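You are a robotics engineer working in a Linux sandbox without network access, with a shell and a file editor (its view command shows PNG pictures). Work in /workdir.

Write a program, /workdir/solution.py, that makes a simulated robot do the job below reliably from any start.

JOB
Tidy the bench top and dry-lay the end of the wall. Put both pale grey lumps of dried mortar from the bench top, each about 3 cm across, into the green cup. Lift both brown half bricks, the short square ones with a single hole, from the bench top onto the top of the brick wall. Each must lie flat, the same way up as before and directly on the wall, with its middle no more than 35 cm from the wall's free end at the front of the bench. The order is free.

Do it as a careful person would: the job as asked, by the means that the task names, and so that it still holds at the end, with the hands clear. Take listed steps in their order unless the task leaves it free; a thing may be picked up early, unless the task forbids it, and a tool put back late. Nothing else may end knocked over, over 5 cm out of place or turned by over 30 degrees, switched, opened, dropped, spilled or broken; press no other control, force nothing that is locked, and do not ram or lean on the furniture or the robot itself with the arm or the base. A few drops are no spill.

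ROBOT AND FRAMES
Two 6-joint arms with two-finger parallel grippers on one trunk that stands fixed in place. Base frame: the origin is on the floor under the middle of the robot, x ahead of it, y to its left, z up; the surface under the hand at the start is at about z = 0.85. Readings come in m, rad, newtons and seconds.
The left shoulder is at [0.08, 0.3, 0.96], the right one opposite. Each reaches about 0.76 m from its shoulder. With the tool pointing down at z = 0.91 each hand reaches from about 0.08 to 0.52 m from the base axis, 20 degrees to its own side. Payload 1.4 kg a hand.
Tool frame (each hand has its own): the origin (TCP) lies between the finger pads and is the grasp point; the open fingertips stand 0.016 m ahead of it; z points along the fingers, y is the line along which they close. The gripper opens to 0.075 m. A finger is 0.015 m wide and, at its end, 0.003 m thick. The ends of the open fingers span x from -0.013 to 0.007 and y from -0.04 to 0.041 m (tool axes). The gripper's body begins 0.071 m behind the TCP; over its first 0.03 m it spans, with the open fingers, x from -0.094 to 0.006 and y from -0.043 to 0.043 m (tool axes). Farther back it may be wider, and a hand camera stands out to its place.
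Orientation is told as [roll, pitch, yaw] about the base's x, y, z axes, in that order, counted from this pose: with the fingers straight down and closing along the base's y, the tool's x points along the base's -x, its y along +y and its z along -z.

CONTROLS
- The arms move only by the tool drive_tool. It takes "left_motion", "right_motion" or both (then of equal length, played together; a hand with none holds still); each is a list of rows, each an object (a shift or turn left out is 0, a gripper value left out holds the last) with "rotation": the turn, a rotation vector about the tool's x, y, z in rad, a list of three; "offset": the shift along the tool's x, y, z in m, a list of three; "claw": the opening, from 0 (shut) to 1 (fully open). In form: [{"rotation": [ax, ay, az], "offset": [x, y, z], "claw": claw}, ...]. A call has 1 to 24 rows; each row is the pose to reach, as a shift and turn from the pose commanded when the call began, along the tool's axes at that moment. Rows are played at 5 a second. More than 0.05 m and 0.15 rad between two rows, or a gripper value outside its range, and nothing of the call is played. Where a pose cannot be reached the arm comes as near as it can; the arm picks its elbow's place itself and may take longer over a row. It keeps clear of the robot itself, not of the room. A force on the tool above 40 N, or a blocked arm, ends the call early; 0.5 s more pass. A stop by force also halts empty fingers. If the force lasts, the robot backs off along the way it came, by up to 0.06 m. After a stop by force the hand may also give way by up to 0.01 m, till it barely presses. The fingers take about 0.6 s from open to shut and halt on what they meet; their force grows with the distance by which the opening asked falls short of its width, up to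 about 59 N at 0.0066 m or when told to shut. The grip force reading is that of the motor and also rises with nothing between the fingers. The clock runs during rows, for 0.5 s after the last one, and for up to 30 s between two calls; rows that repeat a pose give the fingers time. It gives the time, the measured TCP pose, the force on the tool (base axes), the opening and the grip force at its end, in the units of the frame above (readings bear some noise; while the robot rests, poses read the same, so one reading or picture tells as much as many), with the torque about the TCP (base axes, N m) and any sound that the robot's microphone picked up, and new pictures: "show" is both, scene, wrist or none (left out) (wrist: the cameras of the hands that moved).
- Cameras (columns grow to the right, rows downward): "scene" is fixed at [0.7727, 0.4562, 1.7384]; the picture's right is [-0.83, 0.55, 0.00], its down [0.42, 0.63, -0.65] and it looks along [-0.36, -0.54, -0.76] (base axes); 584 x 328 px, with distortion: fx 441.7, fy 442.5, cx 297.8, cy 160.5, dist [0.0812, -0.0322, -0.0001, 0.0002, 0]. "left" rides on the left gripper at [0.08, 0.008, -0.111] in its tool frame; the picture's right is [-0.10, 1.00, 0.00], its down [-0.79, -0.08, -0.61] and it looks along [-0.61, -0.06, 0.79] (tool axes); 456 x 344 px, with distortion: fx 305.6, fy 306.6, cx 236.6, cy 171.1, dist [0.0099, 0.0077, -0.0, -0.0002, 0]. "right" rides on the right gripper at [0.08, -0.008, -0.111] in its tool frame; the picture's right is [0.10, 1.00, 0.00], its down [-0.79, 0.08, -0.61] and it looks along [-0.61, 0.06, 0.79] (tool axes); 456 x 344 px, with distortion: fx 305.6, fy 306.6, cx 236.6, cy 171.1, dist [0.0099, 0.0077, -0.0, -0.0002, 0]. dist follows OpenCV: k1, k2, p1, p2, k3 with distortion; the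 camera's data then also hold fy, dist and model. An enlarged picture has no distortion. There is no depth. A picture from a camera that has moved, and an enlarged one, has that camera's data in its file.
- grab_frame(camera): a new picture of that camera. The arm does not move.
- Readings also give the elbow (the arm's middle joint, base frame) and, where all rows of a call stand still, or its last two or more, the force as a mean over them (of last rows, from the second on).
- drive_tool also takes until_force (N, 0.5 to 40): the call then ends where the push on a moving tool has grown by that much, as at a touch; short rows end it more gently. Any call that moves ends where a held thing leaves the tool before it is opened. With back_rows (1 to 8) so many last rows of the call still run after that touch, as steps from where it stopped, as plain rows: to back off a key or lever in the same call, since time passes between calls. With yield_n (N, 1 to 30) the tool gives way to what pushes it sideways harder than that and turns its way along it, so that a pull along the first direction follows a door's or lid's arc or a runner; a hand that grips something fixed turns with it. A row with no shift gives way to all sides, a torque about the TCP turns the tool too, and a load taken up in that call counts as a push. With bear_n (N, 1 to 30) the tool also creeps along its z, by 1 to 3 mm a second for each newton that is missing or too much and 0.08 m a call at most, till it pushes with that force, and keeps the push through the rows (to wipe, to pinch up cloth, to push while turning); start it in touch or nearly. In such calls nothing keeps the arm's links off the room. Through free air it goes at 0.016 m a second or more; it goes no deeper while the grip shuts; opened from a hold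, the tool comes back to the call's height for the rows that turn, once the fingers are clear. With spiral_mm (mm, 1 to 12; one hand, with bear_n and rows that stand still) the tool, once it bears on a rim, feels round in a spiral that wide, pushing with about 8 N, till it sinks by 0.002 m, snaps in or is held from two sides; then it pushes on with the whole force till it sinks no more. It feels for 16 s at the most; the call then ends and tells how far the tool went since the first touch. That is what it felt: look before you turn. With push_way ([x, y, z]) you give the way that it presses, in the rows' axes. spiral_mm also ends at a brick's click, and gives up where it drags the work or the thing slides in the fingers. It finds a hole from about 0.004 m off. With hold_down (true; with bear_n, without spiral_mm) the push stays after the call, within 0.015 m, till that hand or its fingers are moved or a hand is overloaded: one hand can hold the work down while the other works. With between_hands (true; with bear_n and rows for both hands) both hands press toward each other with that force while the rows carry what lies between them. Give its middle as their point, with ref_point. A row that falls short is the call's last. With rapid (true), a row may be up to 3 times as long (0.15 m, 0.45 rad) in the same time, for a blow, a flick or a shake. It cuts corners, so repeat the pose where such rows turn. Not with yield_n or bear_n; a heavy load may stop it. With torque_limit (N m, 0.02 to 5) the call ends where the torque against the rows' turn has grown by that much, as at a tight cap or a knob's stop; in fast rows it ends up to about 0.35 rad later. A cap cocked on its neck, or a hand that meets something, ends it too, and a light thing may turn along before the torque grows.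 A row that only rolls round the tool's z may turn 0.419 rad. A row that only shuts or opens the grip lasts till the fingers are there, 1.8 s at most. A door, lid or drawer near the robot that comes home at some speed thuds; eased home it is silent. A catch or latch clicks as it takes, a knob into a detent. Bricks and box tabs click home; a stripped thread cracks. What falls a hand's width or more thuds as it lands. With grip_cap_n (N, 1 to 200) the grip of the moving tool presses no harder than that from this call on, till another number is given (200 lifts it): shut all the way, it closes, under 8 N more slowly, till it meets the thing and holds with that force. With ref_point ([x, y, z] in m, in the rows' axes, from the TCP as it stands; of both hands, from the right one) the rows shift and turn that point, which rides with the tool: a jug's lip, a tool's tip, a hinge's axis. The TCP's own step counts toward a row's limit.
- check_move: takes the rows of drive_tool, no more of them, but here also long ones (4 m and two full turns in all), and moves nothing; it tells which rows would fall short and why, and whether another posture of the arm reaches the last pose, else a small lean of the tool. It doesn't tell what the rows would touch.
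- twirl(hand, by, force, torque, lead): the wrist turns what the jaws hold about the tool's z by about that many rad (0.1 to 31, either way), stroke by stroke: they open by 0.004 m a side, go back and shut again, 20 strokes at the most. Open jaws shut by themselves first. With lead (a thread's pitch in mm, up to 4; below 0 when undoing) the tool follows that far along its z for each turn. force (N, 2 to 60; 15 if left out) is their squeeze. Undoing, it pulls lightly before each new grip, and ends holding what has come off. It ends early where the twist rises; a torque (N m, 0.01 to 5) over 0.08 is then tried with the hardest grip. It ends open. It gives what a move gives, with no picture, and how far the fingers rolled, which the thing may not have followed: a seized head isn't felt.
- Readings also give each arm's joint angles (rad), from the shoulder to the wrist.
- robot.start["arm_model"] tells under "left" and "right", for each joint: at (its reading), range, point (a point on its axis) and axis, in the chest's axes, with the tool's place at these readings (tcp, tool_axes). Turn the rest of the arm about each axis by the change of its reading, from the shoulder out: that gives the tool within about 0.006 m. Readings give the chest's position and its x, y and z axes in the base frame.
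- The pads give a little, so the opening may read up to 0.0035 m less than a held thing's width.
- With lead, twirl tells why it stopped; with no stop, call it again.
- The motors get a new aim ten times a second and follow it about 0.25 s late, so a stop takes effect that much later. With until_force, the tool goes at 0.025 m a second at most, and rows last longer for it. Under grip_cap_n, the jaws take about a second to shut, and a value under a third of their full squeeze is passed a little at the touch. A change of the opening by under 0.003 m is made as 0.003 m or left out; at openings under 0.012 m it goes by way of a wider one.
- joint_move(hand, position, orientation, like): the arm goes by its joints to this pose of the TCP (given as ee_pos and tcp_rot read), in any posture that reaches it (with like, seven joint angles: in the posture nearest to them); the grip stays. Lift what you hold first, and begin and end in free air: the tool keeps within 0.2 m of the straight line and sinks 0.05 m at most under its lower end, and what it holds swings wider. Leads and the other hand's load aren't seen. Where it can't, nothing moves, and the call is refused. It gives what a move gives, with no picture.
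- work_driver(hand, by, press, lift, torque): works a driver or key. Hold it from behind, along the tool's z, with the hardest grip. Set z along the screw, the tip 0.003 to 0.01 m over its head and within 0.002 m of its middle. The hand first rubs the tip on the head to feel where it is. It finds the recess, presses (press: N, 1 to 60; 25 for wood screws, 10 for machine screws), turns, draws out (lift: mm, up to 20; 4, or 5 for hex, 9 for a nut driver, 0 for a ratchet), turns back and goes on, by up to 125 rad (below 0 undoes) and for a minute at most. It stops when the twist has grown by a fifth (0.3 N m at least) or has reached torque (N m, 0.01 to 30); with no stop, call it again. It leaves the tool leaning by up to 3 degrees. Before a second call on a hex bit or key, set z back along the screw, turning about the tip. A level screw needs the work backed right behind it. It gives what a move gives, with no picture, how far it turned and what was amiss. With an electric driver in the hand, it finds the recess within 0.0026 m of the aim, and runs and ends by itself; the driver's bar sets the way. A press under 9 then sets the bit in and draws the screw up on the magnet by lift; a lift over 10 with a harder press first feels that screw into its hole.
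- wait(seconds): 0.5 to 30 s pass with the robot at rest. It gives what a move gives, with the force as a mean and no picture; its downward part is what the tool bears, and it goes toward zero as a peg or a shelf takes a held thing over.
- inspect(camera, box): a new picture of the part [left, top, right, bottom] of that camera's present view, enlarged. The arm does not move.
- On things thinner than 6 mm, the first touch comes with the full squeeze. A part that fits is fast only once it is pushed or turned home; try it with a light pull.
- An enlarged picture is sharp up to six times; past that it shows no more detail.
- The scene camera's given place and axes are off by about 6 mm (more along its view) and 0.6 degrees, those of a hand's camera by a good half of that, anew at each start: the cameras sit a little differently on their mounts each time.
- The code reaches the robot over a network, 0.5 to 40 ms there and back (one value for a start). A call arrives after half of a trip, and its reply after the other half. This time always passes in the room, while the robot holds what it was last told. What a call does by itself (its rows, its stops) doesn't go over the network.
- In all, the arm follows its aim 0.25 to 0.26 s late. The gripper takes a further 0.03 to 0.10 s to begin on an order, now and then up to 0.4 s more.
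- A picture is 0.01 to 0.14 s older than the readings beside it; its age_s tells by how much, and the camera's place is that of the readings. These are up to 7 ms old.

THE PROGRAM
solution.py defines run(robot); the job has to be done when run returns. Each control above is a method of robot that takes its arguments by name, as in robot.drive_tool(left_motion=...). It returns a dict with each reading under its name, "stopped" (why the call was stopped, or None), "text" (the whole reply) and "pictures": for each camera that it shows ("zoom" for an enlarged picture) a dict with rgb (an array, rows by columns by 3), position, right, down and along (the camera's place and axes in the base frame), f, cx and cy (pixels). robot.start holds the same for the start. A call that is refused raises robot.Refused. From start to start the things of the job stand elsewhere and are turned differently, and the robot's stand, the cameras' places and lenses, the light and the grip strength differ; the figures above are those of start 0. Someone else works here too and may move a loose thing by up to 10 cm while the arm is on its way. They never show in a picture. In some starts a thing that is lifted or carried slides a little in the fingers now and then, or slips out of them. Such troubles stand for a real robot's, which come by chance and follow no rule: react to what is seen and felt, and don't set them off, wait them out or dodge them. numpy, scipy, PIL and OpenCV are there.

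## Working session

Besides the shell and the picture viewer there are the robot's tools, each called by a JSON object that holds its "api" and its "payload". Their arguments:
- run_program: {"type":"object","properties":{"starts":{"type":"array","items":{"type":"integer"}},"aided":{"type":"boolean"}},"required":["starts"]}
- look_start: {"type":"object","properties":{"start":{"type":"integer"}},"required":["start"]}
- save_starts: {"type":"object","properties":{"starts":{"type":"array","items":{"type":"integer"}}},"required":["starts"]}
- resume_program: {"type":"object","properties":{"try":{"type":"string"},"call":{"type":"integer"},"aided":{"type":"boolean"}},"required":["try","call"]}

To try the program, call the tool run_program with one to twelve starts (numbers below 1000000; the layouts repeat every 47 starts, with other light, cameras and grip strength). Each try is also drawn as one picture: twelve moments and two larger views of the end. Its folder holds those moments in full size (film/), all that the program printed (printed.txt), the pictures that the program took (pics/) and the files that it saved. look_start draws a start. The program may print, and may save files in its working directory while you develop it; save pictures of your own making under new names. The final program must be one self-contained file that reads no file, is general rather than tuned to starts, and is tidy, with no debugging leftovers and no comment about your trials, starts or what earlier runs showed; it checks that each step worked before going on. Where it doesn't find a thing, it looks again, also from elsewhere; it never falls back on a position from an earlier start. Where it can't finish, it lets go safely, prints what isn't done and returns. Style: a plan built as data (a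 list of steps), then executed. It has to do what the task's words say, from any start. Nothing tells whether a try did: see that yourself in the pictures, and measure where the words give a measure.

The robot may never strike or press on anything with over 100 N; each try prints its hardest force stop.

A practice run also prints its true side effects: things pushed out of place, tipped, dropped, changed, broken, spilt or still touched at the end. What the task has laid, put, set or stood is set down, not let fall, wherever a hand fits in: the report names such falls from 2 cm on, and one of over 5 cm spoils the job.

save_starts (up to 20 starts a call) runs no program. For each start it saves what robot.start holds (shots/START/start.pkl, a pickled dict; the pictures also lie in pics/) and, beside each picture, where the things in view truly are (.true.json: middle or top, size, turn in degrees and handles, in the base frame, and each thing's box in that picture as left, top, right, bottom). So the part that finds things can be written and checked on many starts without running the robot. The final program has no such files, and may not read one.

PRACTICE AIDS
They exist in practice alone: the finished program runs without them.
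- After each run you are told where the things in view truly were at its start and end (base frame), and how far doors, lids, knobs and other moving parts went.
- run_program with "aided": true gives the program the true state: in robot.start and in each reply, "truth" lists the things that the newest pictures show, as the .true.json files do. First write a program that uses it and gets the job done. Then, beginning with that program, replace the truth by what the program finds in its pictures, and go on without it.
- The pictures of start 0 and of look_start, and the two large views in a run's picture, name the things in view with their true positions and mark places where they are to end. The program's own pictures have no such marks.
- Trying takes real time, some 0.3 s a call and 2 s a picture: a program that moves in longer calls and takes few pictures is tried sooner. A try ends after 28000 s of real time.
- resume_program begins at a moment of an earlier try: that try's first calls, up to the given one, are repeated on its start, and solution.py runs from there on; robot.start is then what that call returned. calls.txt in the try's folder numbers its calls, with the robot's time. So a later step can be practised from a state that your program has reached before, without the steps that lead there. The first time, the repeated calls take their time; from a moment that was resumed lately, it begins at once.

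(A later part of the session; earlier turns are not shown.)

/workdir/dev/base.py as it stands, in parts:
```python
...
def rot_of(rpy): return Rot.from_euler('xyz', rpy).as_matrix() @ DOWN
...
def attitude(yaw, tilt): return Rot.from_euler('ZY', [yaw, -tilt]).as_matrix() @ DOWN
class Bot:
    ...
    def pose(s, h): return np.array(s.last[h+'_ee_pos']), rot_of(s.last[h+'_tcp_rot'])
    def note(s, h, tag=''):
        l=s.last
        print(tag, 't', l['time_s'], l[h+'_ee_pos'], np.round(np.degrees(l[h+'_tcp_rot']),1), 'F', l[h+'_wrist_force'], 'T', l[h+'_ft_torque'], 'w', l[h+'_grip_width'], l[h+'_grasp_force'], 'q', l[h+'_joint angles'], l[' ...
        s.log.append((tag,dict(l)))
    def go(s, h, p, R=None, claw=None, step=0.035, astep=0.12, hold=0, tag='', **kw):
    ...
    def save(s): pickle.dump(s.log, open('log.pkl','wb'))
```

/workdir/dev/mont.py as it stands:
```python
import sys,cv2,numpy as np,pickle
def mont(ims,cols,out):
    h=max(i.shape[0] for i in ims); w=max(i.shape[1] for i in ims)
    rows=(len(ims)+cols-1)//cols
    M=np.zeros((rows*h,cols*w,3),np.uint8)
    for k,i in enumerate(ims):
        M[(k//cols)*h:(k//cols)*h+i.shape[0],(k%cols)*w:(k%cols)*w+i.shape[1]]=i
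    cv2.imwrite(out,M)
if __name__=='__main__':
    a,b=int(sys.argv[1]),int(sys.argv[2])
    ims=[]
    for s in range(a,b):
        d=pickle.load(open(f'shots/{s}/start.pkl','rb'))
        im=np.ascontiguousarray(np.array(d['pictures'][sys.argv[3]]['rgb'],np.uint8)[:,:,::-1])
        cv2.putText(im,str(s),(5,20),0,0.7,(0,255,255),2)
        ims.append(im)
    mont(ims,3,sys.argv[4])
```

View /workdir/dev/m.png

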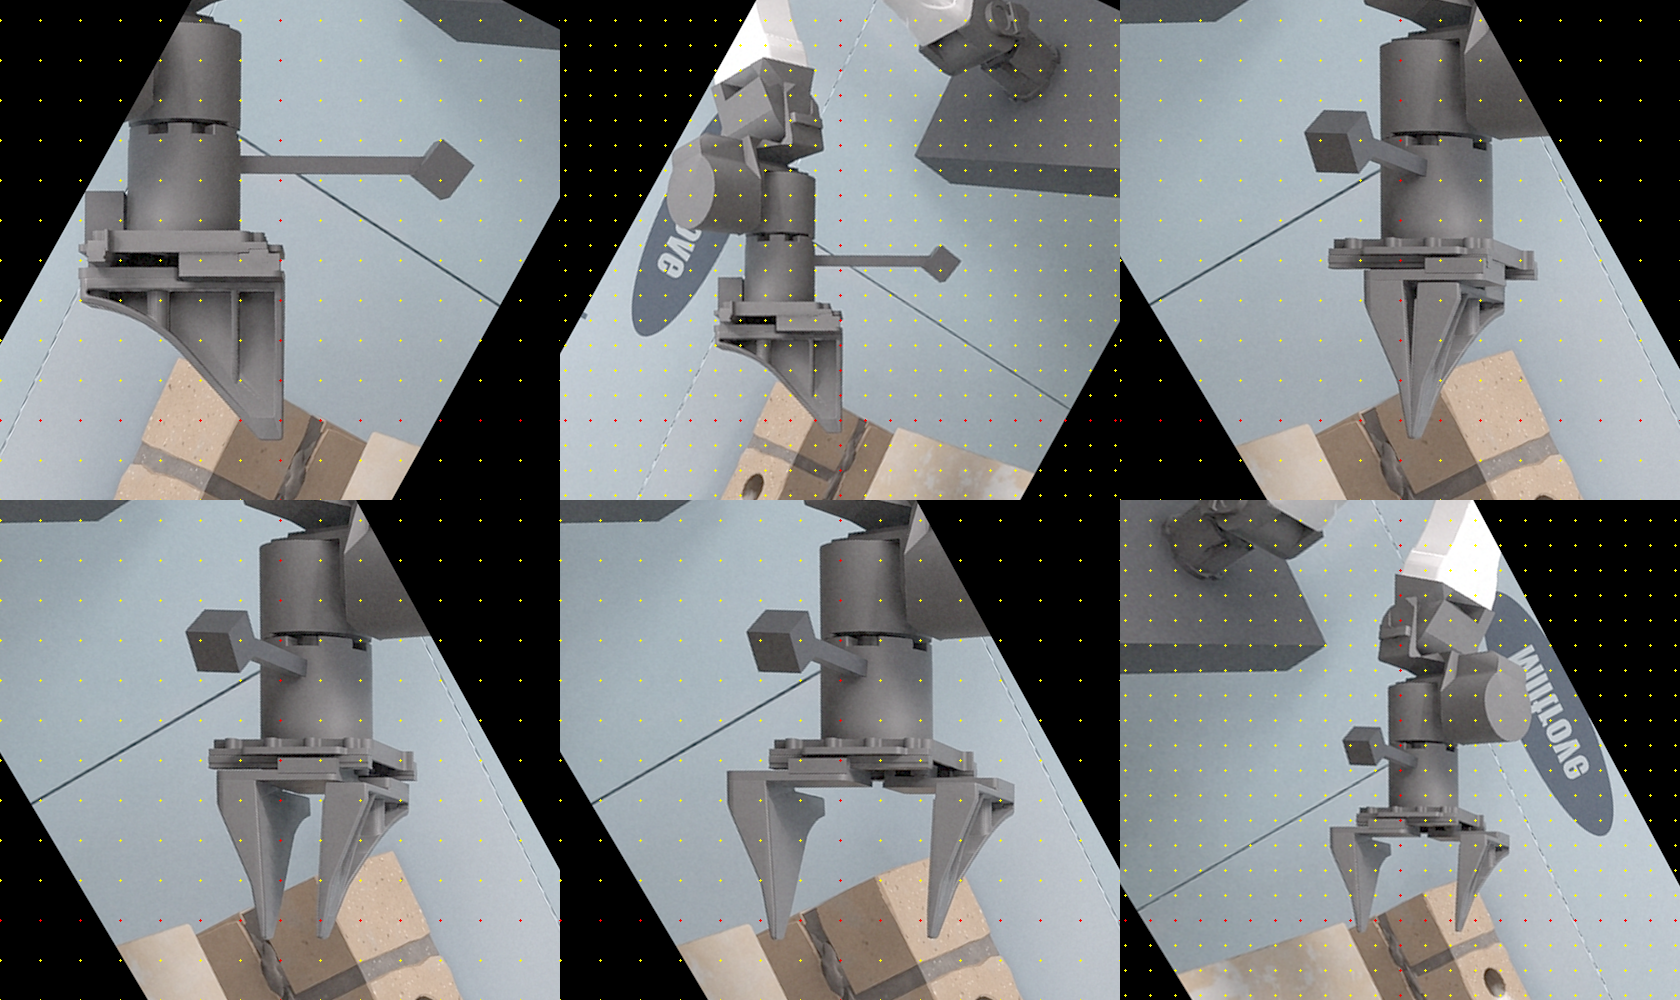

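View /workdir/dev/m2.png

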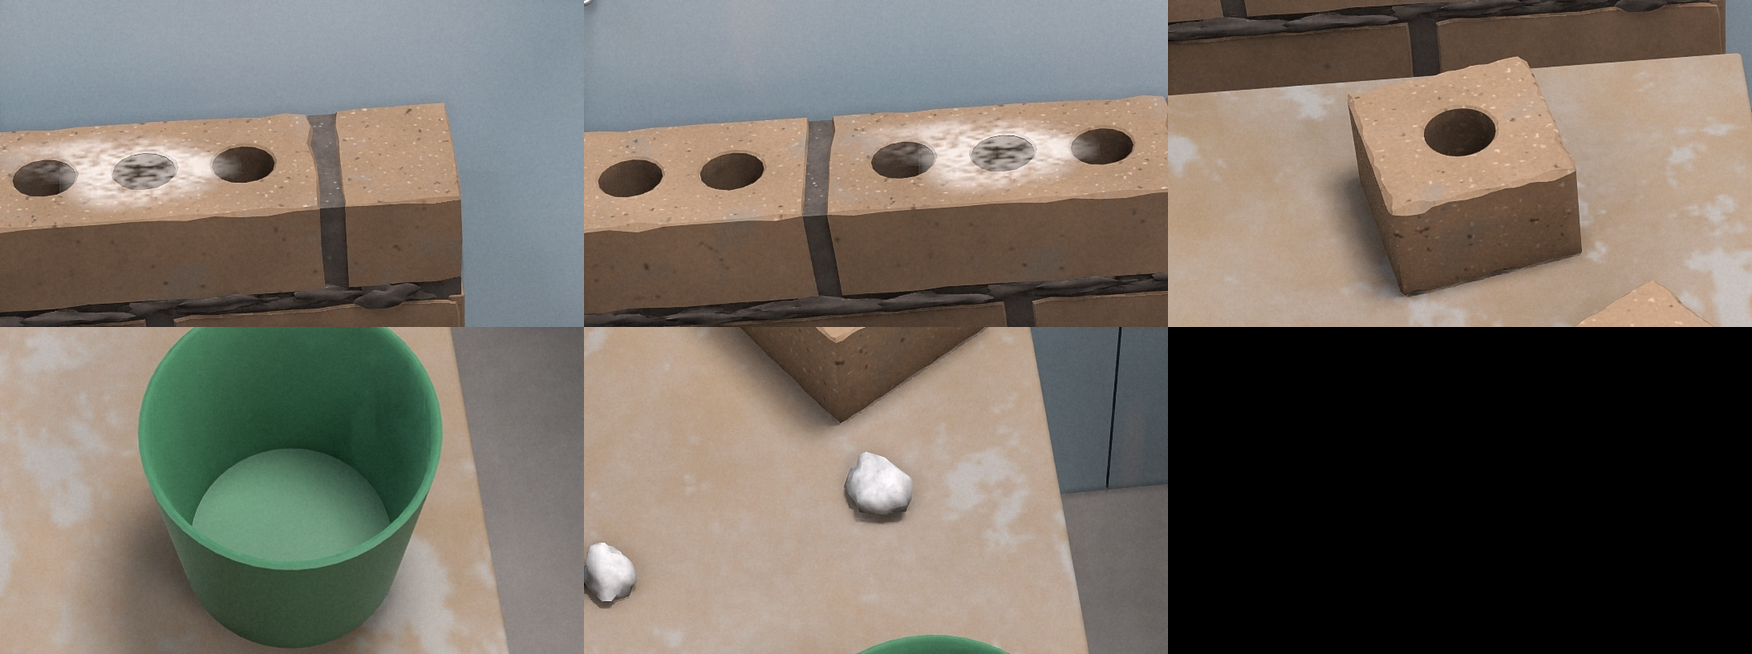

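```bash
cd /workdir; cat >> dev/base.py <<'E'
LIM = np.array([[-2.58,3.0],[-1.535,2.05],[0.035,3.05],[-1.535,1.535],[-1.535,1.535],[-2.05,2.05]])
def ik(h, p, R):
    base = np.array([0.06, 0.3 if h=='left' else -0.3, 0.96])
    W = np.array(p) - R@[0.044,0,0.1666] - base
    q1 = np.arctan2(W[1],W[0])
    a,b,c = Rot.from_matrix(Rot.from_euler('z',-q1).as_matrix()@R).as_euler('YXZ')
    a %= 2*np.pi
    r = np.hypot(W[0],W[1])-0.02-0.0738*np.sin(a); z = W[2]-0.0738*np.cos(a)
    L1,L2=0.264,0.2522
    d = np.hypot(r,z); ce=(d*d-L1*L1-L2*L2)/(2*L1*L2)
    if abs(ce)>1: return None
    e=np.arccos(ce); q2=np.arctan2(r,z)-np.arctan2(L2*np.sin(e),L1+L2*np.cos(e)); q4=e+0.2402
    q=np.array([q1,q2,q4,a-q2-q4,b,c])
    if (q<LIM[:,0]).any() or (q>LIM[:,1]).any(): return None
    return q
def fk(h,q):
    base = np.array([0.06, 0.3 if h=='left' else -0.3, 0.96])
    E=lambda s,a:Rot.from_euler(s,a).as_matrix()
    R=E('z',q[0]); p=base+R@[0.02,0,0]
    R=R@E('y',q[1]); p=p+R@[0,0,0.264]
    R=R@E('y',q[2]); p=p+R@[-0.06,0,0.245]
    R=R@E('y',q[3]); p=p+R@[0,0,0.0738]
    R=R@E('x',q[4])@E('z',q[5]); p=p+R@[0.044,0,0.1666]
    return p,R
E
cat dev/base.py > solution.py; cat >> solution.py <<'E'
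def run(robot):
    b = Bot(robot)
    T = robot.start['truth']
    br = [np.array(t['centre']) for t in T if t['name']=='half brick']
    b.log.append(('start',dict(robot.start)))
    p,R = b.pose('left'); b.go('left', p+[-0.03,0,0.12]); b.go('left', [0.3,0.4,1.05], attitude(0.5,0.5))
    p,R = b.pose('right'); b.go('right', p+[0,0,0.12])
    rng=np.random.default_rng(1); n=0
    while n<26:
        c = br[n%2]
        az=np.arctan2(c[1]+0.3,c[0]-0.06)
        yaw=np.clip(az+rng.uniform(-0.7,0.7),-0.7,1.2); tilt=rng.uniform(0.1,0.7)
        R=attitude(yaw,tilt)
        P=np.array([c[0],c[1],0.907])-R@(np.array([-0.08,0,0.111])*rng.uniform(0.3,1.6)+[rng.uniform(0.02,0.07),rng.uniform(-0.06,0.06),0])
        q=ik('right',P,R)
        if q is None or q[2]<0.5 or P[2]<0.975 or (P+R@[0.087,0,-0.119])[1]<-0.42 or (P+R@[-0.044,0,-0.2])[1]<-0.38: continue
        b.go('right',P,R,hold=1,show='wrist',tag='pic'); n+=1
    b.save()
E
python3 - <<'E'
import sys; sys.path.insert(0,'/workdir/dev')
from base import *
for tag,l in pickle.load(open('/workdir/runs/005_start7/log.pkl','rb'))[:12]:
  for h in ['right','left']:
    q=ik(h,l[h+'_ee_pos'],rot_of(l[h+'_tcp_rot'])); print(h,None if q is None else np.round(q,3), l[h+'_joint angles'])
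E
```

```text
right [-0.005  0.466  1.628  1.045 -0.007 -0.005] [-0.005, 0.466, 0.0, 1.628, 1.045, 1.564, -0.005]
left [-0.008  0.441  1.188  1.518 -0.007  0.002] [0.009, 0.442, 0.0, 1.187, 1.518, 1.578, -0.002]
right [-0.005  0.466  1.628  1.045 -0.007 -0.005] [-0.005, 0.466, 0.0, 1.628, 1.045, 1.564, -0.005]
left [ 0.384 -0.297  1.827  1.114 -0.056 -0.103] [-0.384, -0.297, 0.0, 1.826, 1.115, 1.627, 0.103]
right [-0.005  0.434  1.2    1.498 -0.007 -0.005] [-0.005, 0.435, 0.0, 1.201, 1.499, 1.564, -0.005]
left [ 0.383 -0.297  1.827  1.115 -0.058 -0.104] [-0.384, -0.297, 0.0, 1.827, 1.115, 1.627, 0.103]
right [ 0.424  0.011  1.982 -0.023  0.188  0.791] [0.422, 0.01, 0.0, 1.983, -0.024, 1.756, 0.791]
left [ 0.385 -0.297  1.828  1.115 -0.055 -0.102] [-0.384, -0.297, 0.0, 1.827, 1.115, 1.627, 0.103]
right [ 0.426  0.011  1.986 -0.023  0.193  0.794] [0.426, 0.01, 0.0, 1.986, -0.024, 1.763, 0.794]
left [ 0.385 -0.297  1.828  1.115 -0.055 -0.102] [-0.384, -0.297, 0.0, 1.827, 1.115, 1.627, 0.103]
right [ 0.426  0.011  1.986 -0.023  0.193  0.794] [0.426, 0.01, 0.0, 1.986, -0.024, 1.763, 0.794]
left [ 0.385 -0.297  1.828  1.115 -0.055 -0.102] [-0.384, -0.297, 0.0, 1.827, 1.115, 1.627, 0.103]
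right [ 0.426  0.011  1.986 -0.023  0.193  0.794] [0.426, 0.01, 0.0, 1.986, -0.024, 1.763, 0.794]
left [ 0.385 -0.297  1.828  1.115 -0.055 -0.102] [-0.384, -0.297, 0.0, 1.827, 1.115, 1.627, 0.103]
right [ 0.401 -0.     2.215 -0.245  0.166  2.046] [0.4, 0.0, 0.0, 2.215, -0.246, 1.735, 2.046]
left [ 0.385 -0.298  1.829  1.115 -0.055 -0.102] [-0.384, -0.297, 0.0, 1.827, 1.115, 1.627, 0.103]
right [ 0.401 -0.     2.215 -0.245  0.166  2.046] [0.4, 0.0, 0.0, 2.215, -0.246, 1.735, 2.046]
left [ 0.385 -0.298  1.829  1.115 -0.055 -0.102] [-0.384, -0.297, 0.0, 1.827, 1.115, 1.627, 0.103]
right [ 0.401 -0.     2.222 -0.258  0.165  2.05 ] [0.401, 0.0, 0.0, 2.222, -0.258, 1.735, 2.051]
left [ 0.385 -0.298  1.829  1.115 -0.055 -0.102] [-0.384, -0.297, 0.0, 1.827, 1.115, 1.627, 0.103]
right [ 0.401 -0.     2.222 -0.258  0.165  2.05 ] [0.401, 0.0, 0.0, 2.222, -0.258, 1.735, 2.051]
left [ 0.385 -0.298  1.829  1.115 -0.055 -0.102] [-0.384, -0.297, 0.0, 1.827, 1.115, 1.627, 0.103]
right None [0.401, 0.0, 0.0, 2.222, -0.258, 1.737, 2.053]
left [ 0.385 -0.298  1.829  1.115 -0.055 -0.102] [-0.384, -0.297, 0.0, 1.829, 1.115, 1.627, 0.103]
```

{"api": "run_program", "payload": {"starts": [0,1,3,12], "aided": true}}

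```text
start 0: the program ran to its end; ended at 56 s after 29 calls; force stops 0; side effects: none; picture: runs/006_start0/film.png
truly, at the start (base frame, m): mortar dropping middle [0.504, -0.114, 0.86], turned -133.0 degrees; mixing cup middle [0.512, 0.122, 0.893], turned -149.0 degrees; mortar dropping middle [0.452, 0.011, 0.858], turned -155.0 degrees; half brick middle [0.557, -0.311, 0.878], turned -81.0 degrees; brick wall top top [0.5, -0.491, 0.894], turned -90.0 degrees; half brick middle [0.596, -0.13, 0.878], turned -90.0 degrees; mortared block middle [0.711, 0.235, 0.887], turned -88.0 degrees; face brick middle [0.711, 0.49, 0.878], turned -94.0 degrees; concrete block middle [0.711, -0.02, 0.878], turned -87.0 degrees
truly, at the end (base frame, m): mortar dropping middle [0.504, -0.114, 0.86], turned -133.0 degrees; mixing cup middle [0.512, 0.122, 0.893], turned -149.0 degrees; mortar dropping middle [0.452, 0.011, 0.858], turned -155.0 degrees; half brick middle [0.557, -0.311, 0.878], turned -81.0 degrees; brick wall top top [0.5, -0.491, 0.894], turned -90.0 degrees; half brick middle [0.596, -0.13, 0.878], turned -90.0 degrees; concrete block middle [0.711, -0.02, 0.878], turned -87.0 degrees; mortared block middle [0.711, 0.235, 0.887], turned -88.0 degrees
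396] None
pic t 28.4 [0.4926, -0.1515, 0.9802] [ -0.1 -38.7   8.6] F [0.3, 0.5, -0.5] T [0.03, 0.06, 0.07] w 0.075 0.0 q [0.363, 0.276, 0.0, 1.606, 0.595, 1.703, 0.166] None
pic t 30.3 [0.4033, -0.3244, 1.0352] [  0.2 -19.8 -17.1] F [-1.1, 0.6, -1.7] T [-0.02, -0.08, -0.03] w 0.075 0.1 q [-0.061, 0.148, 0.0, 1.442, 1.215, 1.648, 0.223] None
pic t 32.8 [0.5268, -0.1179, 0.9884] [ -0.6 -28.1  42.1] F [-6.0, -3.0, -2.9] T [0.0, -0.05, -0.02] w 0.075 0.1 q [0.346, 0.672, 0.0, 0.918, 1.089, 1.401, -0.346] None
pic t 35.1 [0.4873, -0.2663, 0.9818] [ -0.2 -17.8  -4.4] F [4.3, 1.2, 0.1] T [0.0, -0.06, 0.03] w 0.075 0.1 q [0.084, 0.504, 0.0, 1.176, 1.154, 1.623, 0.152] None
pic t 37.3 [0.5541, -0.1276, 0.9866] [ -0.2 -27.3  35.4] F [1.1, -0.1, 0.9] T [-0.01, -0.04, -0.03] w 0.075 0.0 q [0.316, 0.846, 0.0, 0.618, 1.22, 1.438, -0.269] None
pic t 40.2 [0.4852, -0.259, 0.9747] [ -0.7 -38.1 -33.9] F [6.8, 2.7, 2.5] T [0.02, -0.04, 0.06] w 0.075 0.1 q [0.215, 0.276, 0.0, 1.599, 0.778, 2.042, 0.689] None
pic t 41.9 [0.5457, -0.1841, 1.0025] [  0. -25.  -8.] F [-8.0, -2.3, -3.1] T [0.0, -0.02, -0.06] w 0.075 0.0 q [0.258, 0.794, 0.0, 0.632, 1.311, 1.735, 0.363] None
pic t 43.6 [0.4343, -0.2996, 1.0166] [  0.1 -28.3  22.6] F [2.5, -0.4, 2.0] T [-0.01, -0.04, 0.0] w 0.075 0.1 q [-0.045, 0.131, 0.0, 1.566, 0.991, 1.367, -0.393] None
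pic t 45.0 [0.4999, -0.2472, 1.0135] [ -0.2 -33.   41.9] F [-5.9, 0.0, -3.6] T [0.0, -0.04, -0.05] w 0.075 0.0 q [0.044, 0.375, 0.0, 1.286, 1.012, 1.222, -0.602] None
pic t 46.5 [0.4379, -0.3426, 1.0106] [  1.1 -17.3  35. ] F [-0.6, -0.2, -1.4] T [0.02, -0.03, 0.0] w 0.075 0.1 q [-0.131, 0.363, 0.0, 1.257, 1.309, 1.354, -0.723] None
pic t 48.6 [0.5136, -0.1225, 1.0038] [  0.  -25.6  -0.2] F [-5.4, -2.4, -2.6] T [0.05, -0.01, 0.04] w 0.075 0.1 q [0.398, 0.682, 0.0, 0.824, 1.22, 1.74, 0.367] None
pic t 50.3 [0.4837, -0.2638, 0.9728] [ -1.  -37.9   5.2] F [6.3, 0.6, 1.7] T [-0.03, 0.1, -0.14] w 0.075 0.2 q [0.093, 0.161, 0.0, 1.773, 0.546, 1.588, 0.002] None
pic t 51.8 [0.4923, -0.1357, 1.0003] [  0.6 -26.3   8.7] F [-5.8, -1.7, -1.8] T [0.05, -0.05, 0.03] w 0.075 0.1 q [0.375, 0.508, 0.0, 1.126, 1.058, 1.658, 0.202] None
pic t 53.8 [0.4377, -0.3264, 0.9789] [ -0.3 -27.5  33.9] F [4.3, 0.0, 0.9] T [-0.04, -0.05, -0.05] w 0.075 0.0 q [-0.134, 0.19, 0.0, 1.635, 0.942, 1.264, -0.667] None
pic t 55.9 [0.4589, -0.1019, 1.0134] [  0.4 -25.5  -0.3] F [-6.7, -3.6, -4.4] T [-0.01, -0.03, 0.07] w 0.075 0.0 q [0.492, 0.48, 0.0, 1.105, 1.155, 1.772, 0.456] None

start 1: the program ran to its end; ended at 54 s after 29 calls; force stops 0; side effects: none; picture: runs/006_start1/film.png
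truly, at the start (base frame, m): mortar dropping middle [0.332, 0.078, 0.86], turned 121.0 degrees; mixing cup middle [0.42, 0.222, 0.893], turned 170.0 degrees; mortar dropping middle [0.444, 0.038, 0.858], turned 65.0 degrees; half brick middle [0.46, -0.254, 0.878], turned -74.0 degrees; brick wall top top [0.5, -0.441, 0.894], turned -90.0 degrees; half brick middle [0.421, -0.085, 0.878], turned -90.0 degrees; mortared block middle [0.625, 0.285, 0.887], turned -88.0 degrees; face brick middle [0.625, 0.54, 0.878], turned -94.0 degrees; concrete block middle [0.625, 0.03, 0.878], turned -87.0 degrees; brick trowel middle [0.836, 0.066, 0.883], turned -22.0 degrees
truly, at the end (base frame, m): mortar dropping middle [0.332, 0.078, 0.86], turned 121.0 degrees; mixing cup middle [0.42, 0.222, 0.893], turned 170.0 degrees; mortar dropping middle [0.444, 0.038, 0.858], turned 65.0 degrees; half brick middle [0.46, -0.254, 0.878], turned -74.0 degrees; brick wall top top [0.5, -0.441, 0.894], turned -90.0 degrees; half brick middle [0.421, -0.085, 0.878], turned -90.0 degrees; concrete block middle [0.625, 0.03, 0.878], turned -87.0 degrees; mortared block middle [0.625, 0.285, 0.887], turned -88.0 degrees; face brick middle [0.625, 0.54, 0.878], turned -94.0 degrees
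None
pic t 27.9 [0.3558, -0.1109, 0.9886] [  0.8 -12.   46.4] F [-4.6, -2.2, -0.7] T [0.03, -0.01, 0.01] w 0.075 0.1 q [0.569, 0.283, 0.0, 1.45, 1.208, 1.508, -0.236] None
pic t 30.0 [0.3903, -0.2789, 1.0225] [  0.  -10.2   0.6] F [-5.0, -0.8, -2.6] T [-0.01, -0.03, 0.05] w 0.075 0.1 q [0.061, 0.248, 0.0, 1.36, 1.358, 1.58, 0.051] None
pic t 32.1 [0.3659, -0.1923, 1.0304] [  0.1 -19.7  42. ] F [3.7, -0.1, 1.2] T [-0.05, 0.03, -0.07] w 0.075 0.0 q [0.319, 0.077, 0.0, 1.539, 1.21, 1.433, -0.391] None
pic t 34.7 [0.4504, -0.2717, 0.9813] [  0.7  -8.5 -12. ] F [-5.3, -0.1, -2.1] T [0.01, 0.0, 0.09] w 0.075 0.1 q [0.054, 0.508, 0.0, 1.166, 1.321, 1.597, 0.262] None
pic t 36.6 [0.3771, -0.0836, 0.9861] [ -0.4 -17.7   1.1] F [1.9, 0.7, -0.7] T [0.03, 0.07, 0.02] w 0.075 0.0 q [0.614, 0.337, 0.0, 1.395, 1.157, 1.747, 0.574] None
pic t 38.5 [0.3349, -0.2758, 0.9885] [ -0.6 -35.2  12.8] F [1.1, 0.6, 1.9] T [-0.01, 0.06, -0.01] w 0.075 0.0 q [0.059, -0.379, 0.0, 2.169, 0.744, 1.487, -0.134] None
pic t 40.0 [0.2981, -0.156, 1.0342] [  0.8 -26.   16.4] F [-1.9, -2.2, -2.7] T [0.06, -0.07, 0.04] w 0.075 0.0 q [0.569, -0.202, 0.0, 1.81, 1.093, 1.679, 0.255] None
pic t 41.7 [0.3429, -0.316, 1.0272] [ -0.6 -25.9  26.9] F [-4.9, 2.4, -3.8] T [-0.1, -0.08, -0.07] w 0.075 0.0 q [-0.115, -0.161, 0.0, 1.796, 1.115, 1.337, -0.536] None
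pic t 43.7 [0.3288, -0.1357, 1.0322] [  0.4 -16.4  54.2] F [-0.9, -1.7, -1.6] T [0.06, -0.01, 0.06] w 0.075 0.0 q [0.539, 0.096, 0.0, 1.503, 1.281, 1.452, -0.393] None
pic t 45.4 [0.4141, -0.2353, 0.9826] [ -0.4 -18.8  43.7] F [-1.9, -0.1, -0.5] T [-0.05, 0.04, -0.05] w 0.075 0.0 q [0.166, 0.218, 0.0, 1.564, 1.082, 1.395, -0.571] None
pic t 46.7 [0.4203, -0.15, 0.9897] [  0.4 -13.2  49.7] F [-2.5, -1.1, -0.2] T [0.05, 0.06, 0.04] w 0.075 0.0 q [0.398, 0.431, 0.0, 1.243, 1.264, 1.463, -0.459] None
pic t 49.2 [0.356, -0.2511, 0.9808] [ -0.6 -38.6  -1.5] F [3.1, 1.7, 1.7] T [0.0, 0.02, 0.02] w 0.075 0.0 q [0.227, -0.325, 0.0, 2.189, 0.621, 1.737, 0.199] None
pic t 50.7 [0.2981, -0.1832, 1.0339] [ -0.5 -20.   14.8] F [-1.8, -2.4, -3.4] T [0.0, -0.04, 0.02] w 0.075 0.0 q [0.475, -0.155, 0.0, 1.749, 1.208, 1.653, 0.204] None
pic t 52.3 [0.3739, -0.2786, 1.0112] [ -0.2 -17.7  27.3] F [-4.0, 0.6, -2.6] T [-0.09, 0.0, -0.04] w 0.075 0.1 q [0.058, 0.059, 0.0, 1.63, 1.168, 1.449, -0.401] None
pic t 54.2 [0.3504, -0.0888, 0.9852] [  0.  -27.9  55.6] F [-3.3, -3.1, -0.7] T [-0.05, 0.02, 0.02] w 0.075 0.0 q [0.588, 0.068, 0.0, 1.759, 0.859, 1.396, -0.342] None

start 3: the program ran to its end; ended at 55 s after 29 calls; force stops 0; side effects: none; picture: runs/006_start3/film.png
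truly, at the start (base frame, m): mortar dropping middle [0.425, -0.087, 0.86], turned 79.0 degrees; mixing cup middle [0.526, 0.287, 0.893], turned 16.0 degrees; mortar dropping middle [0.494, 0.191, 0.858], turned -79.0 degrees; half brick middle [0.539, -0.148, 0.878], turned 137.0 degrees; brick wall top top [0.6, -0.441, 0.894], turned -90.0 degrees; half brick middle [0.549, 0.013, 0.878], turned 92.0 degrees; mortared block middle [0.671, 0.285, 0.887], turned -88.0 degrees; concrete block middle [0.671, 0.03, 0.878], turned -87.0 degrees; face brick middle [0.671, 0.54, 0.878], turned -94.0 degrees
truly, at the end (base frame, m): mixing cup middle [0.526, 0.287, 0.893], turned 16.0 degrees; mortar dropping middle [0.494, 0.191, 0.858], turned -79.0 degrees; half brick middle [0.539, -0.148, 0.878], turned 137.0 degrees; brick wall top top [0.6, -0.441, 0.894], turned -90.0 degrees; half brick middle [0.549, 0.013, 0.878], turned 92.0 degrees; concrete block middle [0.671, 0.03, 0.878], turned -87.0 degrees; mortared block middle [0.671, 0.285, 0.887], turned -88.0 degrees; face brick middle [0.671, 0.54, 0.878], turned -94.0 degrees
, 1.648, 0.211] None
pic t 27.4 [0.479, 0.0051, 0.9922] [ -0.5 -28.5  56.9] F [-5.8, -3.9, -2.8] T [0.0, 0.0, -0.05] w 0.0751 0.0 q [0.602, 0.787, 0.0, 0.705, 1.18, 1.398, -0.346] None
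pic t 29.6 [0.4595, -0.1284, 0.9835] [  0.  -17.8  14.4] F [5.1, 1.7, 1.9] T [0.02, -0.05, 0.02] w 0.0751 0.0 q [0.408, 0.534, 0.0, 1.124, 1.176, 1.62, 0.15] None
pic t 31.3 [0.4597, 0.0071, 0.9857] [  0.  -38.5  -1.6] F [-4.9, -6.3, -3.7] T [0.03, 0.01, 0.04] w 0.0751 0.0 q [0.752, 0.583, 0.0, 1.121, 0.923, 2.023, 0.658] None
pic t 33.2 [0.4894, -0.1948, 0.9926] [  0.  -24.6  -7.6] F [-3.2, 0.1, -2.7] T [0.04, -0.07, -0.04] w 0.0751 0.0 q [0.267, 0.457, 0.0, 1.222, 1.065, 1.735, 0.367] None
pic t 35.9 [0.4385, -0.0536, 1.024] [ -0.5 -29.3  55.9] F [-4.1, -3.6, -3.3] T [-0.01, 0.0, -0.06] w 0.0751 0.0 q [0.539, 0.44, 0.0, 1.141, 1.087, 1.37, -0.386] None
pic t 37.9 [0.4526, -0.2595, 1.0083] [  0.2 -31.7  42.8] F [3.8, 1.1, 0.6] T [-0.05, -0.02, -0.06] w 0.0751 0.0 q [0.017, 0.208, 0.0, 1.517, 0.988, 1.21, -0.651] None
pic t 40.2 [0.4667, 0.0028, 1.0074] [  1.1 -25.9  14.6] F [0.2, -0.1, 1.4] T [0.03, 0.03, 0.0] w 0.0751 0.1 q [0.66, 0.836, 0.0, 0.539, 1.339, 1.726, 0.367] None
pic t 41.7 [0.454, -0.1293, 0.969] [ -0.6 -37.6  23.5] F [3.7, 2.9, 1.5] T [-0.02, 0.05, -0.04] w 0.0751 0.0 q [0.414, 0.182, 0.0, 1.763, 0.541, 1.583, 0.002] None
pic t 43.2 [0.4482, -0.0171, 1.0002] [  0. -26.  24.] F [-9.0, -8.3, -6.1] T [0.07, -0.03, 0.06] w 0.0751 0.0 q [0.646, 0.607, 0.0, 0.967, 1.124, 1.67, 0.204] None
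pic t 45.2 [0.4304, -0.2026, 0.9775] [  0.2 -27.3  52.7] F [3.0, 1.1, 1.4] T [0.0, -0.02, -0.03] w 0.0751 0.1 q [0.192, 0.215, 0.0, 1.611, 0.951, 1.258, -0.67] None
pic t 47.3 [0.4118, 0.0038, 1.0161] [  0.4 -26.   14.8] F [-4.7, -5.6, -3.9] T [0.06, -0.01, 0.05] w 0.0751 0.0 q [0.744, 0.571, 0.0, 0.956, 1.204, 1.772, 0.442] None
pic t 49.4 [0.466, -0.2084, 0.987] [ -0.6 -21.5  19.1] F [2.4, 0.4, 1.1] T [0.0, 0.05, -0.03] w 0.0751 0.1 q [0.222, 0.379, 0.0, 1.346, 1.042, 1.539, -0.105] None
pic t 51.5 [0.416, -0.0008, 1.0049] [  0.2 -38.2  21.7] F [-2.9, -3.5, -2.5] T [-0.03, 0.03, 0.05] w 0.0751 0.1 q [0.75, 0.326, 0.0, 1.436, 0.745, 1.792, 0.297] None
pic t 53.1 [0.4374, -0.1241, 1.0054] [  0.  -19.8  15.2] F [-2.9, -0.5, -1.8] T [0.01, -0.04, -0.06] w 0.0751 0.1 q [0.443, 0.426, 0.0, 1.201, 1.175, 1.632, 0.166] None
pic t 54.8 [0.4245, 0.0443, 0.9882] [  0.  -39.1  10.1] F [-4.1, -5.3, -1.2] T [-0.01, 0.06, 0.06] w 0.0751 0.0 q [0.845, 0.527, 0.0, 1.208, 0.84, 1.974, 0.55] None

start 12: the program ran to its end; ended at 53 s after 29 calls; force stops 0; side effects: none; picture: runs/006_start12/film.png
truly, at the start (base frame, m): mortar dropping middle [0.434, -0.104, 0.86], turned -129.0 degrees; mixing cup middle [0.414, 0.105, 0.893], turned -177.0 degrees; mortar dropping middle [0.553, 0.006, 0.858], turned 2.0 degrees; half brick middle [0.525, -0.239, 0.878], turned 107.0 degrees; brick wall top top [0.55, -0.441, 0.894], turned -90.0 degrees; half brick middle [0.575, -0.091, 0.878], turned 106.0 degrees; mortared block middle [0.715, 0.246, 0.887], turned -88.0 degrees; face brick middle [0.715, 0.501, 0.878], turned -94.0 degrees; concrete block middle [0.715, -0.009, 0.878], turned -87.0 degrees
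truly, at the end (base frame, m): mortar dropping middle [0.434, -0.104, 0.86], turned -129.0 degrees; mixing cup middle [0.414, 0.105, 0.893], turned -177.0 degrees; mortar dropping middle [0.553, 0.006, 0.858], turned 2.0 degrees; half brick middle [0.525, -0.239, 0.878], turned 107.0 degrees; brick wall top top [0.55, -0.441, 0.894], turned -90.0 degrees; half brick middle [0.575, -0.091, 0.878], turned 106.0 degrees; concrete block middle [0.715, -0.009, 0.878], turned -87.0 degrees; mortared block middle [0.715, 0.246, 0.887], turned -88.0 degrees
ic t 27.7 [0.4731, -0.1198, 0.9829] [ -0.1 -39.   13.1] F [-1.8, -1.9, -1.8] T [-0.02, 0.01, 0.1] w 0.0749 0.1 q [0.445, 0.244, 0.0, 1.639, 0.588, 1.707, 0.169] None
pic t 29.6 [0.3747, -0.276, 1.0311] [ -0.3 -18.8  -8. ] F [-1.9, 0.7, -4.6] T [-0.06, -0.05, -0.07] w 0.0749 0.2 q [0.087, 0.052, 0.0, 1.562, 1.208, 1.649, 0.215] None
pic t 31.9 [0.5048, -0.1412, 1.0215] [ -1.2 -20.   42.8] F [-8.5, -3.1, -4.8] T [0.02, -0.17, -0.04] w 0.0749 0.1 q [0.337, 0.81, 0.0, 0.501, 1.501, 1.452, -0.387] None
pic t 33.2 [0.4543, -0.2129, 0.9746] [  0.3 -24.8  32.5] F [5.0, 1.3, 1.1] T [-0.07, 0.03, 0.0] w 0.0749 0.1 q [0.188, 0.288, 0.0, 1.529, 0.922, 1.41, -0.347] None
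pic t 34.9 [0.4901, -0.084, 0.9997] [  1.1 -20.1  17.7] F [-8.3, -4.8, -5.3] T [0.03, -0.06, 0.05] w 0.0749 0.1 q [0.464, 0.778, 0.0, 0.656, 1.358, 1.606, 0.147] None
pic t 37.0 [0.4379, -0.3034, 1.0246] [ -0.8 -18.2  12.1] F [2.3, 0.6, 1.0] T [-0.06, -0.02, -0.09] w 0.0749 0.1 q [-0.01, 0.302, 0.0, 1.292, 1.234, 1.515, -0.209] None
pic t 39.1 [0.5321, -0.0871, 0.9865] [ -0.5 -27.2  40.7] F [-2.4, -1.0, -1.2] T [-0.04, -0.03, -0.06] w 0.0749 0.1 q [0.405, 0.799, 0.0, 0.703, 1.182, 1.442, -0.274] None
pic t 41.8 [0.4479, -0.1997, 0.9729] [ -0.1 -38.1 -25.7] F [4.0, 2.1, 0.8] T [0.06, -0.03, 0.06] w 0.0749 0.1 q [0.379, 0.175, 0.0, 1.73, 0.75, 2.042, 0.707] None
pic t 43.3 [0.5265, -0.1451, 1.001] [  0.1 -25.   -3. ] F [1.0, 0.4, 1.0] T [-0.03, 0.03, -0.03] w 0.0749 0.1 q [0.344, 0.724, 0.0, 0.761, 1.25, 1.733, 0.363] None
pic t 45.2 [0.4015, -0.2495, 1.0191] [  0.1 -28.2  31. ] F [2.5, 1.6, 1.3] T [-0.05, -0.04, -0.05] w 0.0749 0.1 q [0.098, 0.023, 0.0, 1.672, 0.997, 1.365, -0.398] None
pic t 46.5 [0.4898, -0.2146, 1.0123] [ -0.4 -33.   46.6] F [-2.3, -0.2, -1.0] T [-0.05, -0.04, -0.07] w 0.0749 0.0 q [0.12, 0.354, 0.0, 1.321, 0.998, 1.222, -0.607] None
pic t 48.1 [0.4146, -0.2873, 1.013] [  1.1 -17.6  43.6] F [3.6, 0.8, 1.4] T [0.01, -0.03, 0.0] w 0.0749 0.1 q [0.014, 0.253, 0.0, 1.393, 1.279, 1.349, -0.726] None
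pic t 50.2 [0.4909, -0.0928, 1.0006] [  0.2 -25.3   4.3] F [-6.4, -3.1, -3.5] T [0.04, -0.03, 0.04] w 0.0749 0.0 q [0.473, 0.628, 0.0, 0.927, 1.175, 1.733, 0.363] None
pic t 51.7 [0.4458, -0.2026, 0.9758] [ -1.1 -38.1  13.9] F [3.9, 2.1, 1.6] T [-0.02, 0.01, -0.06] w 0.0749 0.0 q [0.258, 0.054, 0.0, 1.883, 0.541, 1.6, 0.012] None
pic t 53.2 [0.469, -0.1027, 0.9997] [  0.9 -25.8  12.6] F [-5.4, -3.1, -3.1] T [0.05, -0.02, 0.06] w 0.0749 0.1 q [0.461, 0.476, 0.0, 1.173, 1.051, 1.66, 0.218] None
```

```bash
cd /workdir; sed -i "s/l\[h+'_joint angles'\], l\['stopped'\])/l[h+'_joint angles'], l['stopped'], file=open('notes.txt','a'))/" dev/base.py; cat > dev/vis.py <<'E'
import numpy as np, cv2
from scipy.ndimage import map_coordinates
def sample(img, pts):
    return map_coordinates(img, [pts[...,1], pts[...,0]], order=1, mode='nearest')
def rays(pic, px):
    px=np.asarray(px,float)
    x=(px[...,0]-pic['cx'])/pic['f']; y=(px[...,1]-pic['cy'])/pic.get('fy',pic['f'])
    k=pic.get('dist',np.zeros(5)); g=1.0
    for _ in range(5):
        r2=(x*x+y*y)/g**2; g=1+k[0]*r2+k[1]*r2*r2
    return np.stack([x/g,y/g,np.ones_like(x)],-1)
def axes(pic): return np.array([pic['right'],pic['down'],pic['along']]).T
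def ell_pts(e,n=48):
    (cx,cy),(a,b),ang=e; t=np.linspace(0,2*np.pi,n,endpoint=False); c,s=np.cos(np.radians(ang)),np.sin(np.radians(ang))
    M=np.array([[c,-s],[s,c]])
    p=np.c_[a/2*np.cos(t),b/2*np.sin(t)]@M.T+[cx,cy]; nn=np.c_[b*np.cos(t),a*np.sin(t)]@M.T
    return p, nn/np.linalg.norm(nn,axis=1,keepdims=True)
def dark_ovals(rgb, lo=8, hi=140):
    g=cv2.GaussianBlur(rgb.astype(np.float32).mean(2),(0,0),0.8)
    H,W=g.shape; found=[]
    for th in 14*1.18**np.arange(16):
        cs,_=cv2.findContours((g<th).astype(np.uint8),cv2.RETR_LIST,cv2.CHAIN_APPROX_NONE)
        for c in cs:
            if len(c)<2*lo or len(c)>4*hi: continue
            e=cv2.fitEllipse(c); (cx,cy),(a,b),_=e
            if not(lo<b<hi and a>0.2*b and a>3): continue
            if abs(cv2.contourArea(c)/(np.pi*a*b/4)-1)>0.08: continue
            if any(np.hypot(cx-f[0][0][0],cy-f[0][0][1])<a/2 for f in found): continue
            ok=True
            for it in range(3):
                p,n=ell_pts(e); w=max(2.0,0.12*a); s=np.linspace(-w,w,17)
                prof=sample(g,p[:,None]+n[:,None]*s[None,:,None])
                d=np.clip(np.diff(prof,axis=1),0,None); d=np.clip(d-0.5*d.max(1,keepdims=True),0,None)+1e-9
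                off=(d*(s[1:]+s[:-1])/2).sum(1)/d.sum(1)
                good=(prof[:,-1]>1.25*prof[:,0]+3)&(p[:,0]>2)&(p[:,0]<W-3)&(p[:,1]>2)&(p[:,1]<H-3)
                if it: good&=np.abs(off)<max(0.5,0.015*b)*(3-it)
                if good.mean()<0.8: ok=False;break
                q=(p+n*off[:,None])[good]; e=cv2.fitEllipse(q.astype(np.float32))
            if ok: found.append((e,q))
    return found
E
cat > dev/a2.py <<'E'
import sys; sys.path.insert(0,'dev')
from base import *; from vis import *
from mont import mont
from scipy.optimize import least_squares
np.set_printoptions(precision=2,suppress=True,linewidth=160)
for st in [0,1,3,12]:
    log=pickle.load(open(f'runs/006_start{st}/log.pkl','rb'))
    T=log[0][1]['truth']; L=[np.array(t['centre'][:2]+[0.907]) for t in T if t['name']=='half brick']
    cb=[t for t in T if t['name']=='concrete block'][0]; y=np.radians(cb['yaw'])
    L+=[np.array(cb['centre'][:2]+[0.907])+k*0.055*np.array([np.cos(y),np.sin(y),0]) for k in(-1,0,1)]
    L=np.array(L); obs=[];ims=[]; frames=[]
    for tag,l in log:
        if tag!='pic': continue
        pic=l['pictures']['right']; im=pic['rgb'][:,:,::-1].copy()
        p=np.array(l['right_ee_pos']);R=rot_of(l['right_tcp_rot']); q=ik('right',p,R)
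        frames.append((q,R.T@(pic['position']-p),R.T@axes(pic)))
        for e,pts in dark_ovals(pic['rgb']):
            r=rays(pic,e[0]); P=pic['position']+axes(pic)@r*0.035*pic['f']/e[1][1]
            k=np.argmin(np.linalg.norm(L-P,axis=1)); ok=np.linalg.norm(L[k]-P)<(0.05 if k<2 else 0.025)
            cv2.ellipse(im,e,(0,255,0) if ok else (0,0,255),1)
            if ok and e[1][1]>20: obs.append((len(frames)-1,k,rays(pic,pts[::2])))
        ims.append(im)
    if st==0: mont(ims[:12],4,'dev/m.png')
    def res(x,mode,per=False):
        out=[]
        cams=[]
        for q,cp,cR in frames:
            p,R=fk('right',q+x[:6]); cams.append((p+R@(cp+x[6:9]),R@Rot.from_rotvec(x[9:12]).as_matrix()@cR))
        for i,k,r in obs:
            C,A=cams[i]; c=L[k]+[x[13+2*k],x[14+2*k],0]+x[23:26]
            d=r@A.T; P=C+d*((c[2]-C[2])/d[:,2:]); u=P-c; u/=np.linalg.norm(u,axis=1,keepdims=True)
            Q=(c+u*(0.0175+x[12])-C)@A; t=np.cross([0,0,1],u)@A; n=np.cross(Q,t); n/=np.linalg.norm(n[:,:2],axis=1,keepdims=True)
            out.append((n*r).sum(1)*306)
        if per: return out
        return np.concatenate(out+[x[:6]/0.05,x[6:9]/0.004,x[9:12]/0.006,x[13:17]/0.0002,x[17:23]/0.002,x[23:26]/(1e-5 if mode==0 else 0.02)])
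    for mode in (0,1):
        s=least_squares(res,np.zeros(26),args=(mode,),x_scale=0.01,loss='soft_l1',f_scale=2); x=s.x
        print(st,len(obs),'rms px',np.sqrt(np.mean(np.concatenate(res(x,mode,True))**2)).round(2),'med',np.median([np.sqrt(np.mean(o**2)) for o in res(x,mode,True)]).round(2),'dq',np.degrees(x[:6]),'cam',x[6:9]*1e3,np.degrees(x[9:12]),'r',round(17.5+x[12]*1e3,2),'shift',x[23:26]*1e3)
    for q,_,_ in frames[:4]:
        p,R=fk('right',q); p2,R2=fk('right',q+x[:6]); print('    tcp err',(p2-p-x[23:26])*1e3,np.degrees(Rot.from_matrix(R2@R.T).as_rotvec()))
E
python3 dev/a2.py
```

```text
0 59 rms px 0.56 med 0.47 dq [ 0.31 -0.    0.08  0.14  1.28  2.05] cam [-1.29  0.85  1.68] [-0.28 -0.25  0.02] r 17.47 shift [-0. -0. -0.]
0 59 rms px 0.55 med 0.45 dq [0.13 0.07 0.06 0.34 1.34 2.09] cam [0.07 0.37 3.69] [-0.32 -0.39  0.02] r 17.41 shift [-1.34 -2.96 -2.48]
    tcp err [-0.73  1.68  1.12] [-0.38  0.74 -2.3 ]
    tcp err [-0.11  1.36  1.34] [-0.58  0.46 -2.3 ]
    tcp err [1.32 0.97 2.35] [-0.31 -0.61 -2.11]
    tcp err [1.54 1.23 1.81] [-0.53 -0.33 -2.21]
1 52 rms px 0.7 med 0.55 dq [-0.89  0.72 -1.56 -0.07 -2.47 -1.76] cam [5.54 3.58 1.85] [ 0.44 -0.52  0.04] r 17.1 shift [ 0.  0. -0.]
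1 52 rms px 0.63 med 0.49 dq [-0.31  0.72 -0.49 -1.38 -2.48 -1.71] cam [4.32 3.31 0.32] [ 0.47 -0.17  0.01] r 17.21 shift [ 5.66  4.97 -4.86]
    tcp err [ 2.23 -0.06  5.13] [ 1.71 -1.23  2.26]
    tcp err [-1.4   2.76  2.95] [2.4  0.25 1.85]
    tcp err [ 3.28 -1.42  3.02] [ 1.92 -1.47  1.94]
    tcp err [-0.16  2.37  2.73] [ 2.45 -0.1   1.83]
3 68 rms px 0.64 med 0.48 dq [-0.71  0.4  -0.83  0.19 -2.11 -0.84] cam [ 1.72  1.21 -0.25] [-0.6  -0.41 -0.05] r 17.06 shift [ 0.  0. -0.]
3 68 rms px 0.61 med 0.47 dq [-0.56  0.59 -0.42 -0.56 -2.13 -0.87] cam [ 0.51  1.65 -1.81] [-0.53 -0.18 -0.06] r 17.14 shift [ 2.58  3.14 -2.51]
    tcp err [ 1.15 -0.9   1.08] [ 1.69 -0.01  1.08]
    tcp err [ 0.66 -0.33  0.92] [1.63 0.33 1.09]
    tcp err [-0.28  0.55  0.08] [1.33 0.91 1.03]
    tcp err [-0.55  0.18 -0.04] [1.45 0.97 0.94]
12 70 rms px 0.73 med 0.63 dq [-1.28  0.47  0.12  1.21 -2.84 -3.07] cam [ 0.01 -2.48 -7.65] [-0.18 -0.05 -0.01] r 17.39 shift [-0. -0. -0.]
12 70 rms px 0.66 med 0.58 dq [-0.98  0.28 -0.23  2.24 -2.77 -2.87] cam [ 5.02 -3.33 -0.27] [-0.3  -0.59  0.01] r 17.22 shift [-9.28 -0.57 -3.59]
    tcp err [ 1.94 -1.65  1.4 ] [1.32 2.02 2.66]
    tcp err [ 2.02 -2.98  1.09] [0.85 2.37 2.72]
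    tcp err [ 0.53 -3.39 -1.19] [-0.12  3.88  2.46]
    tcp err [ 1.33 -5.22  0.73] [0.11 3.42 2.52]
```

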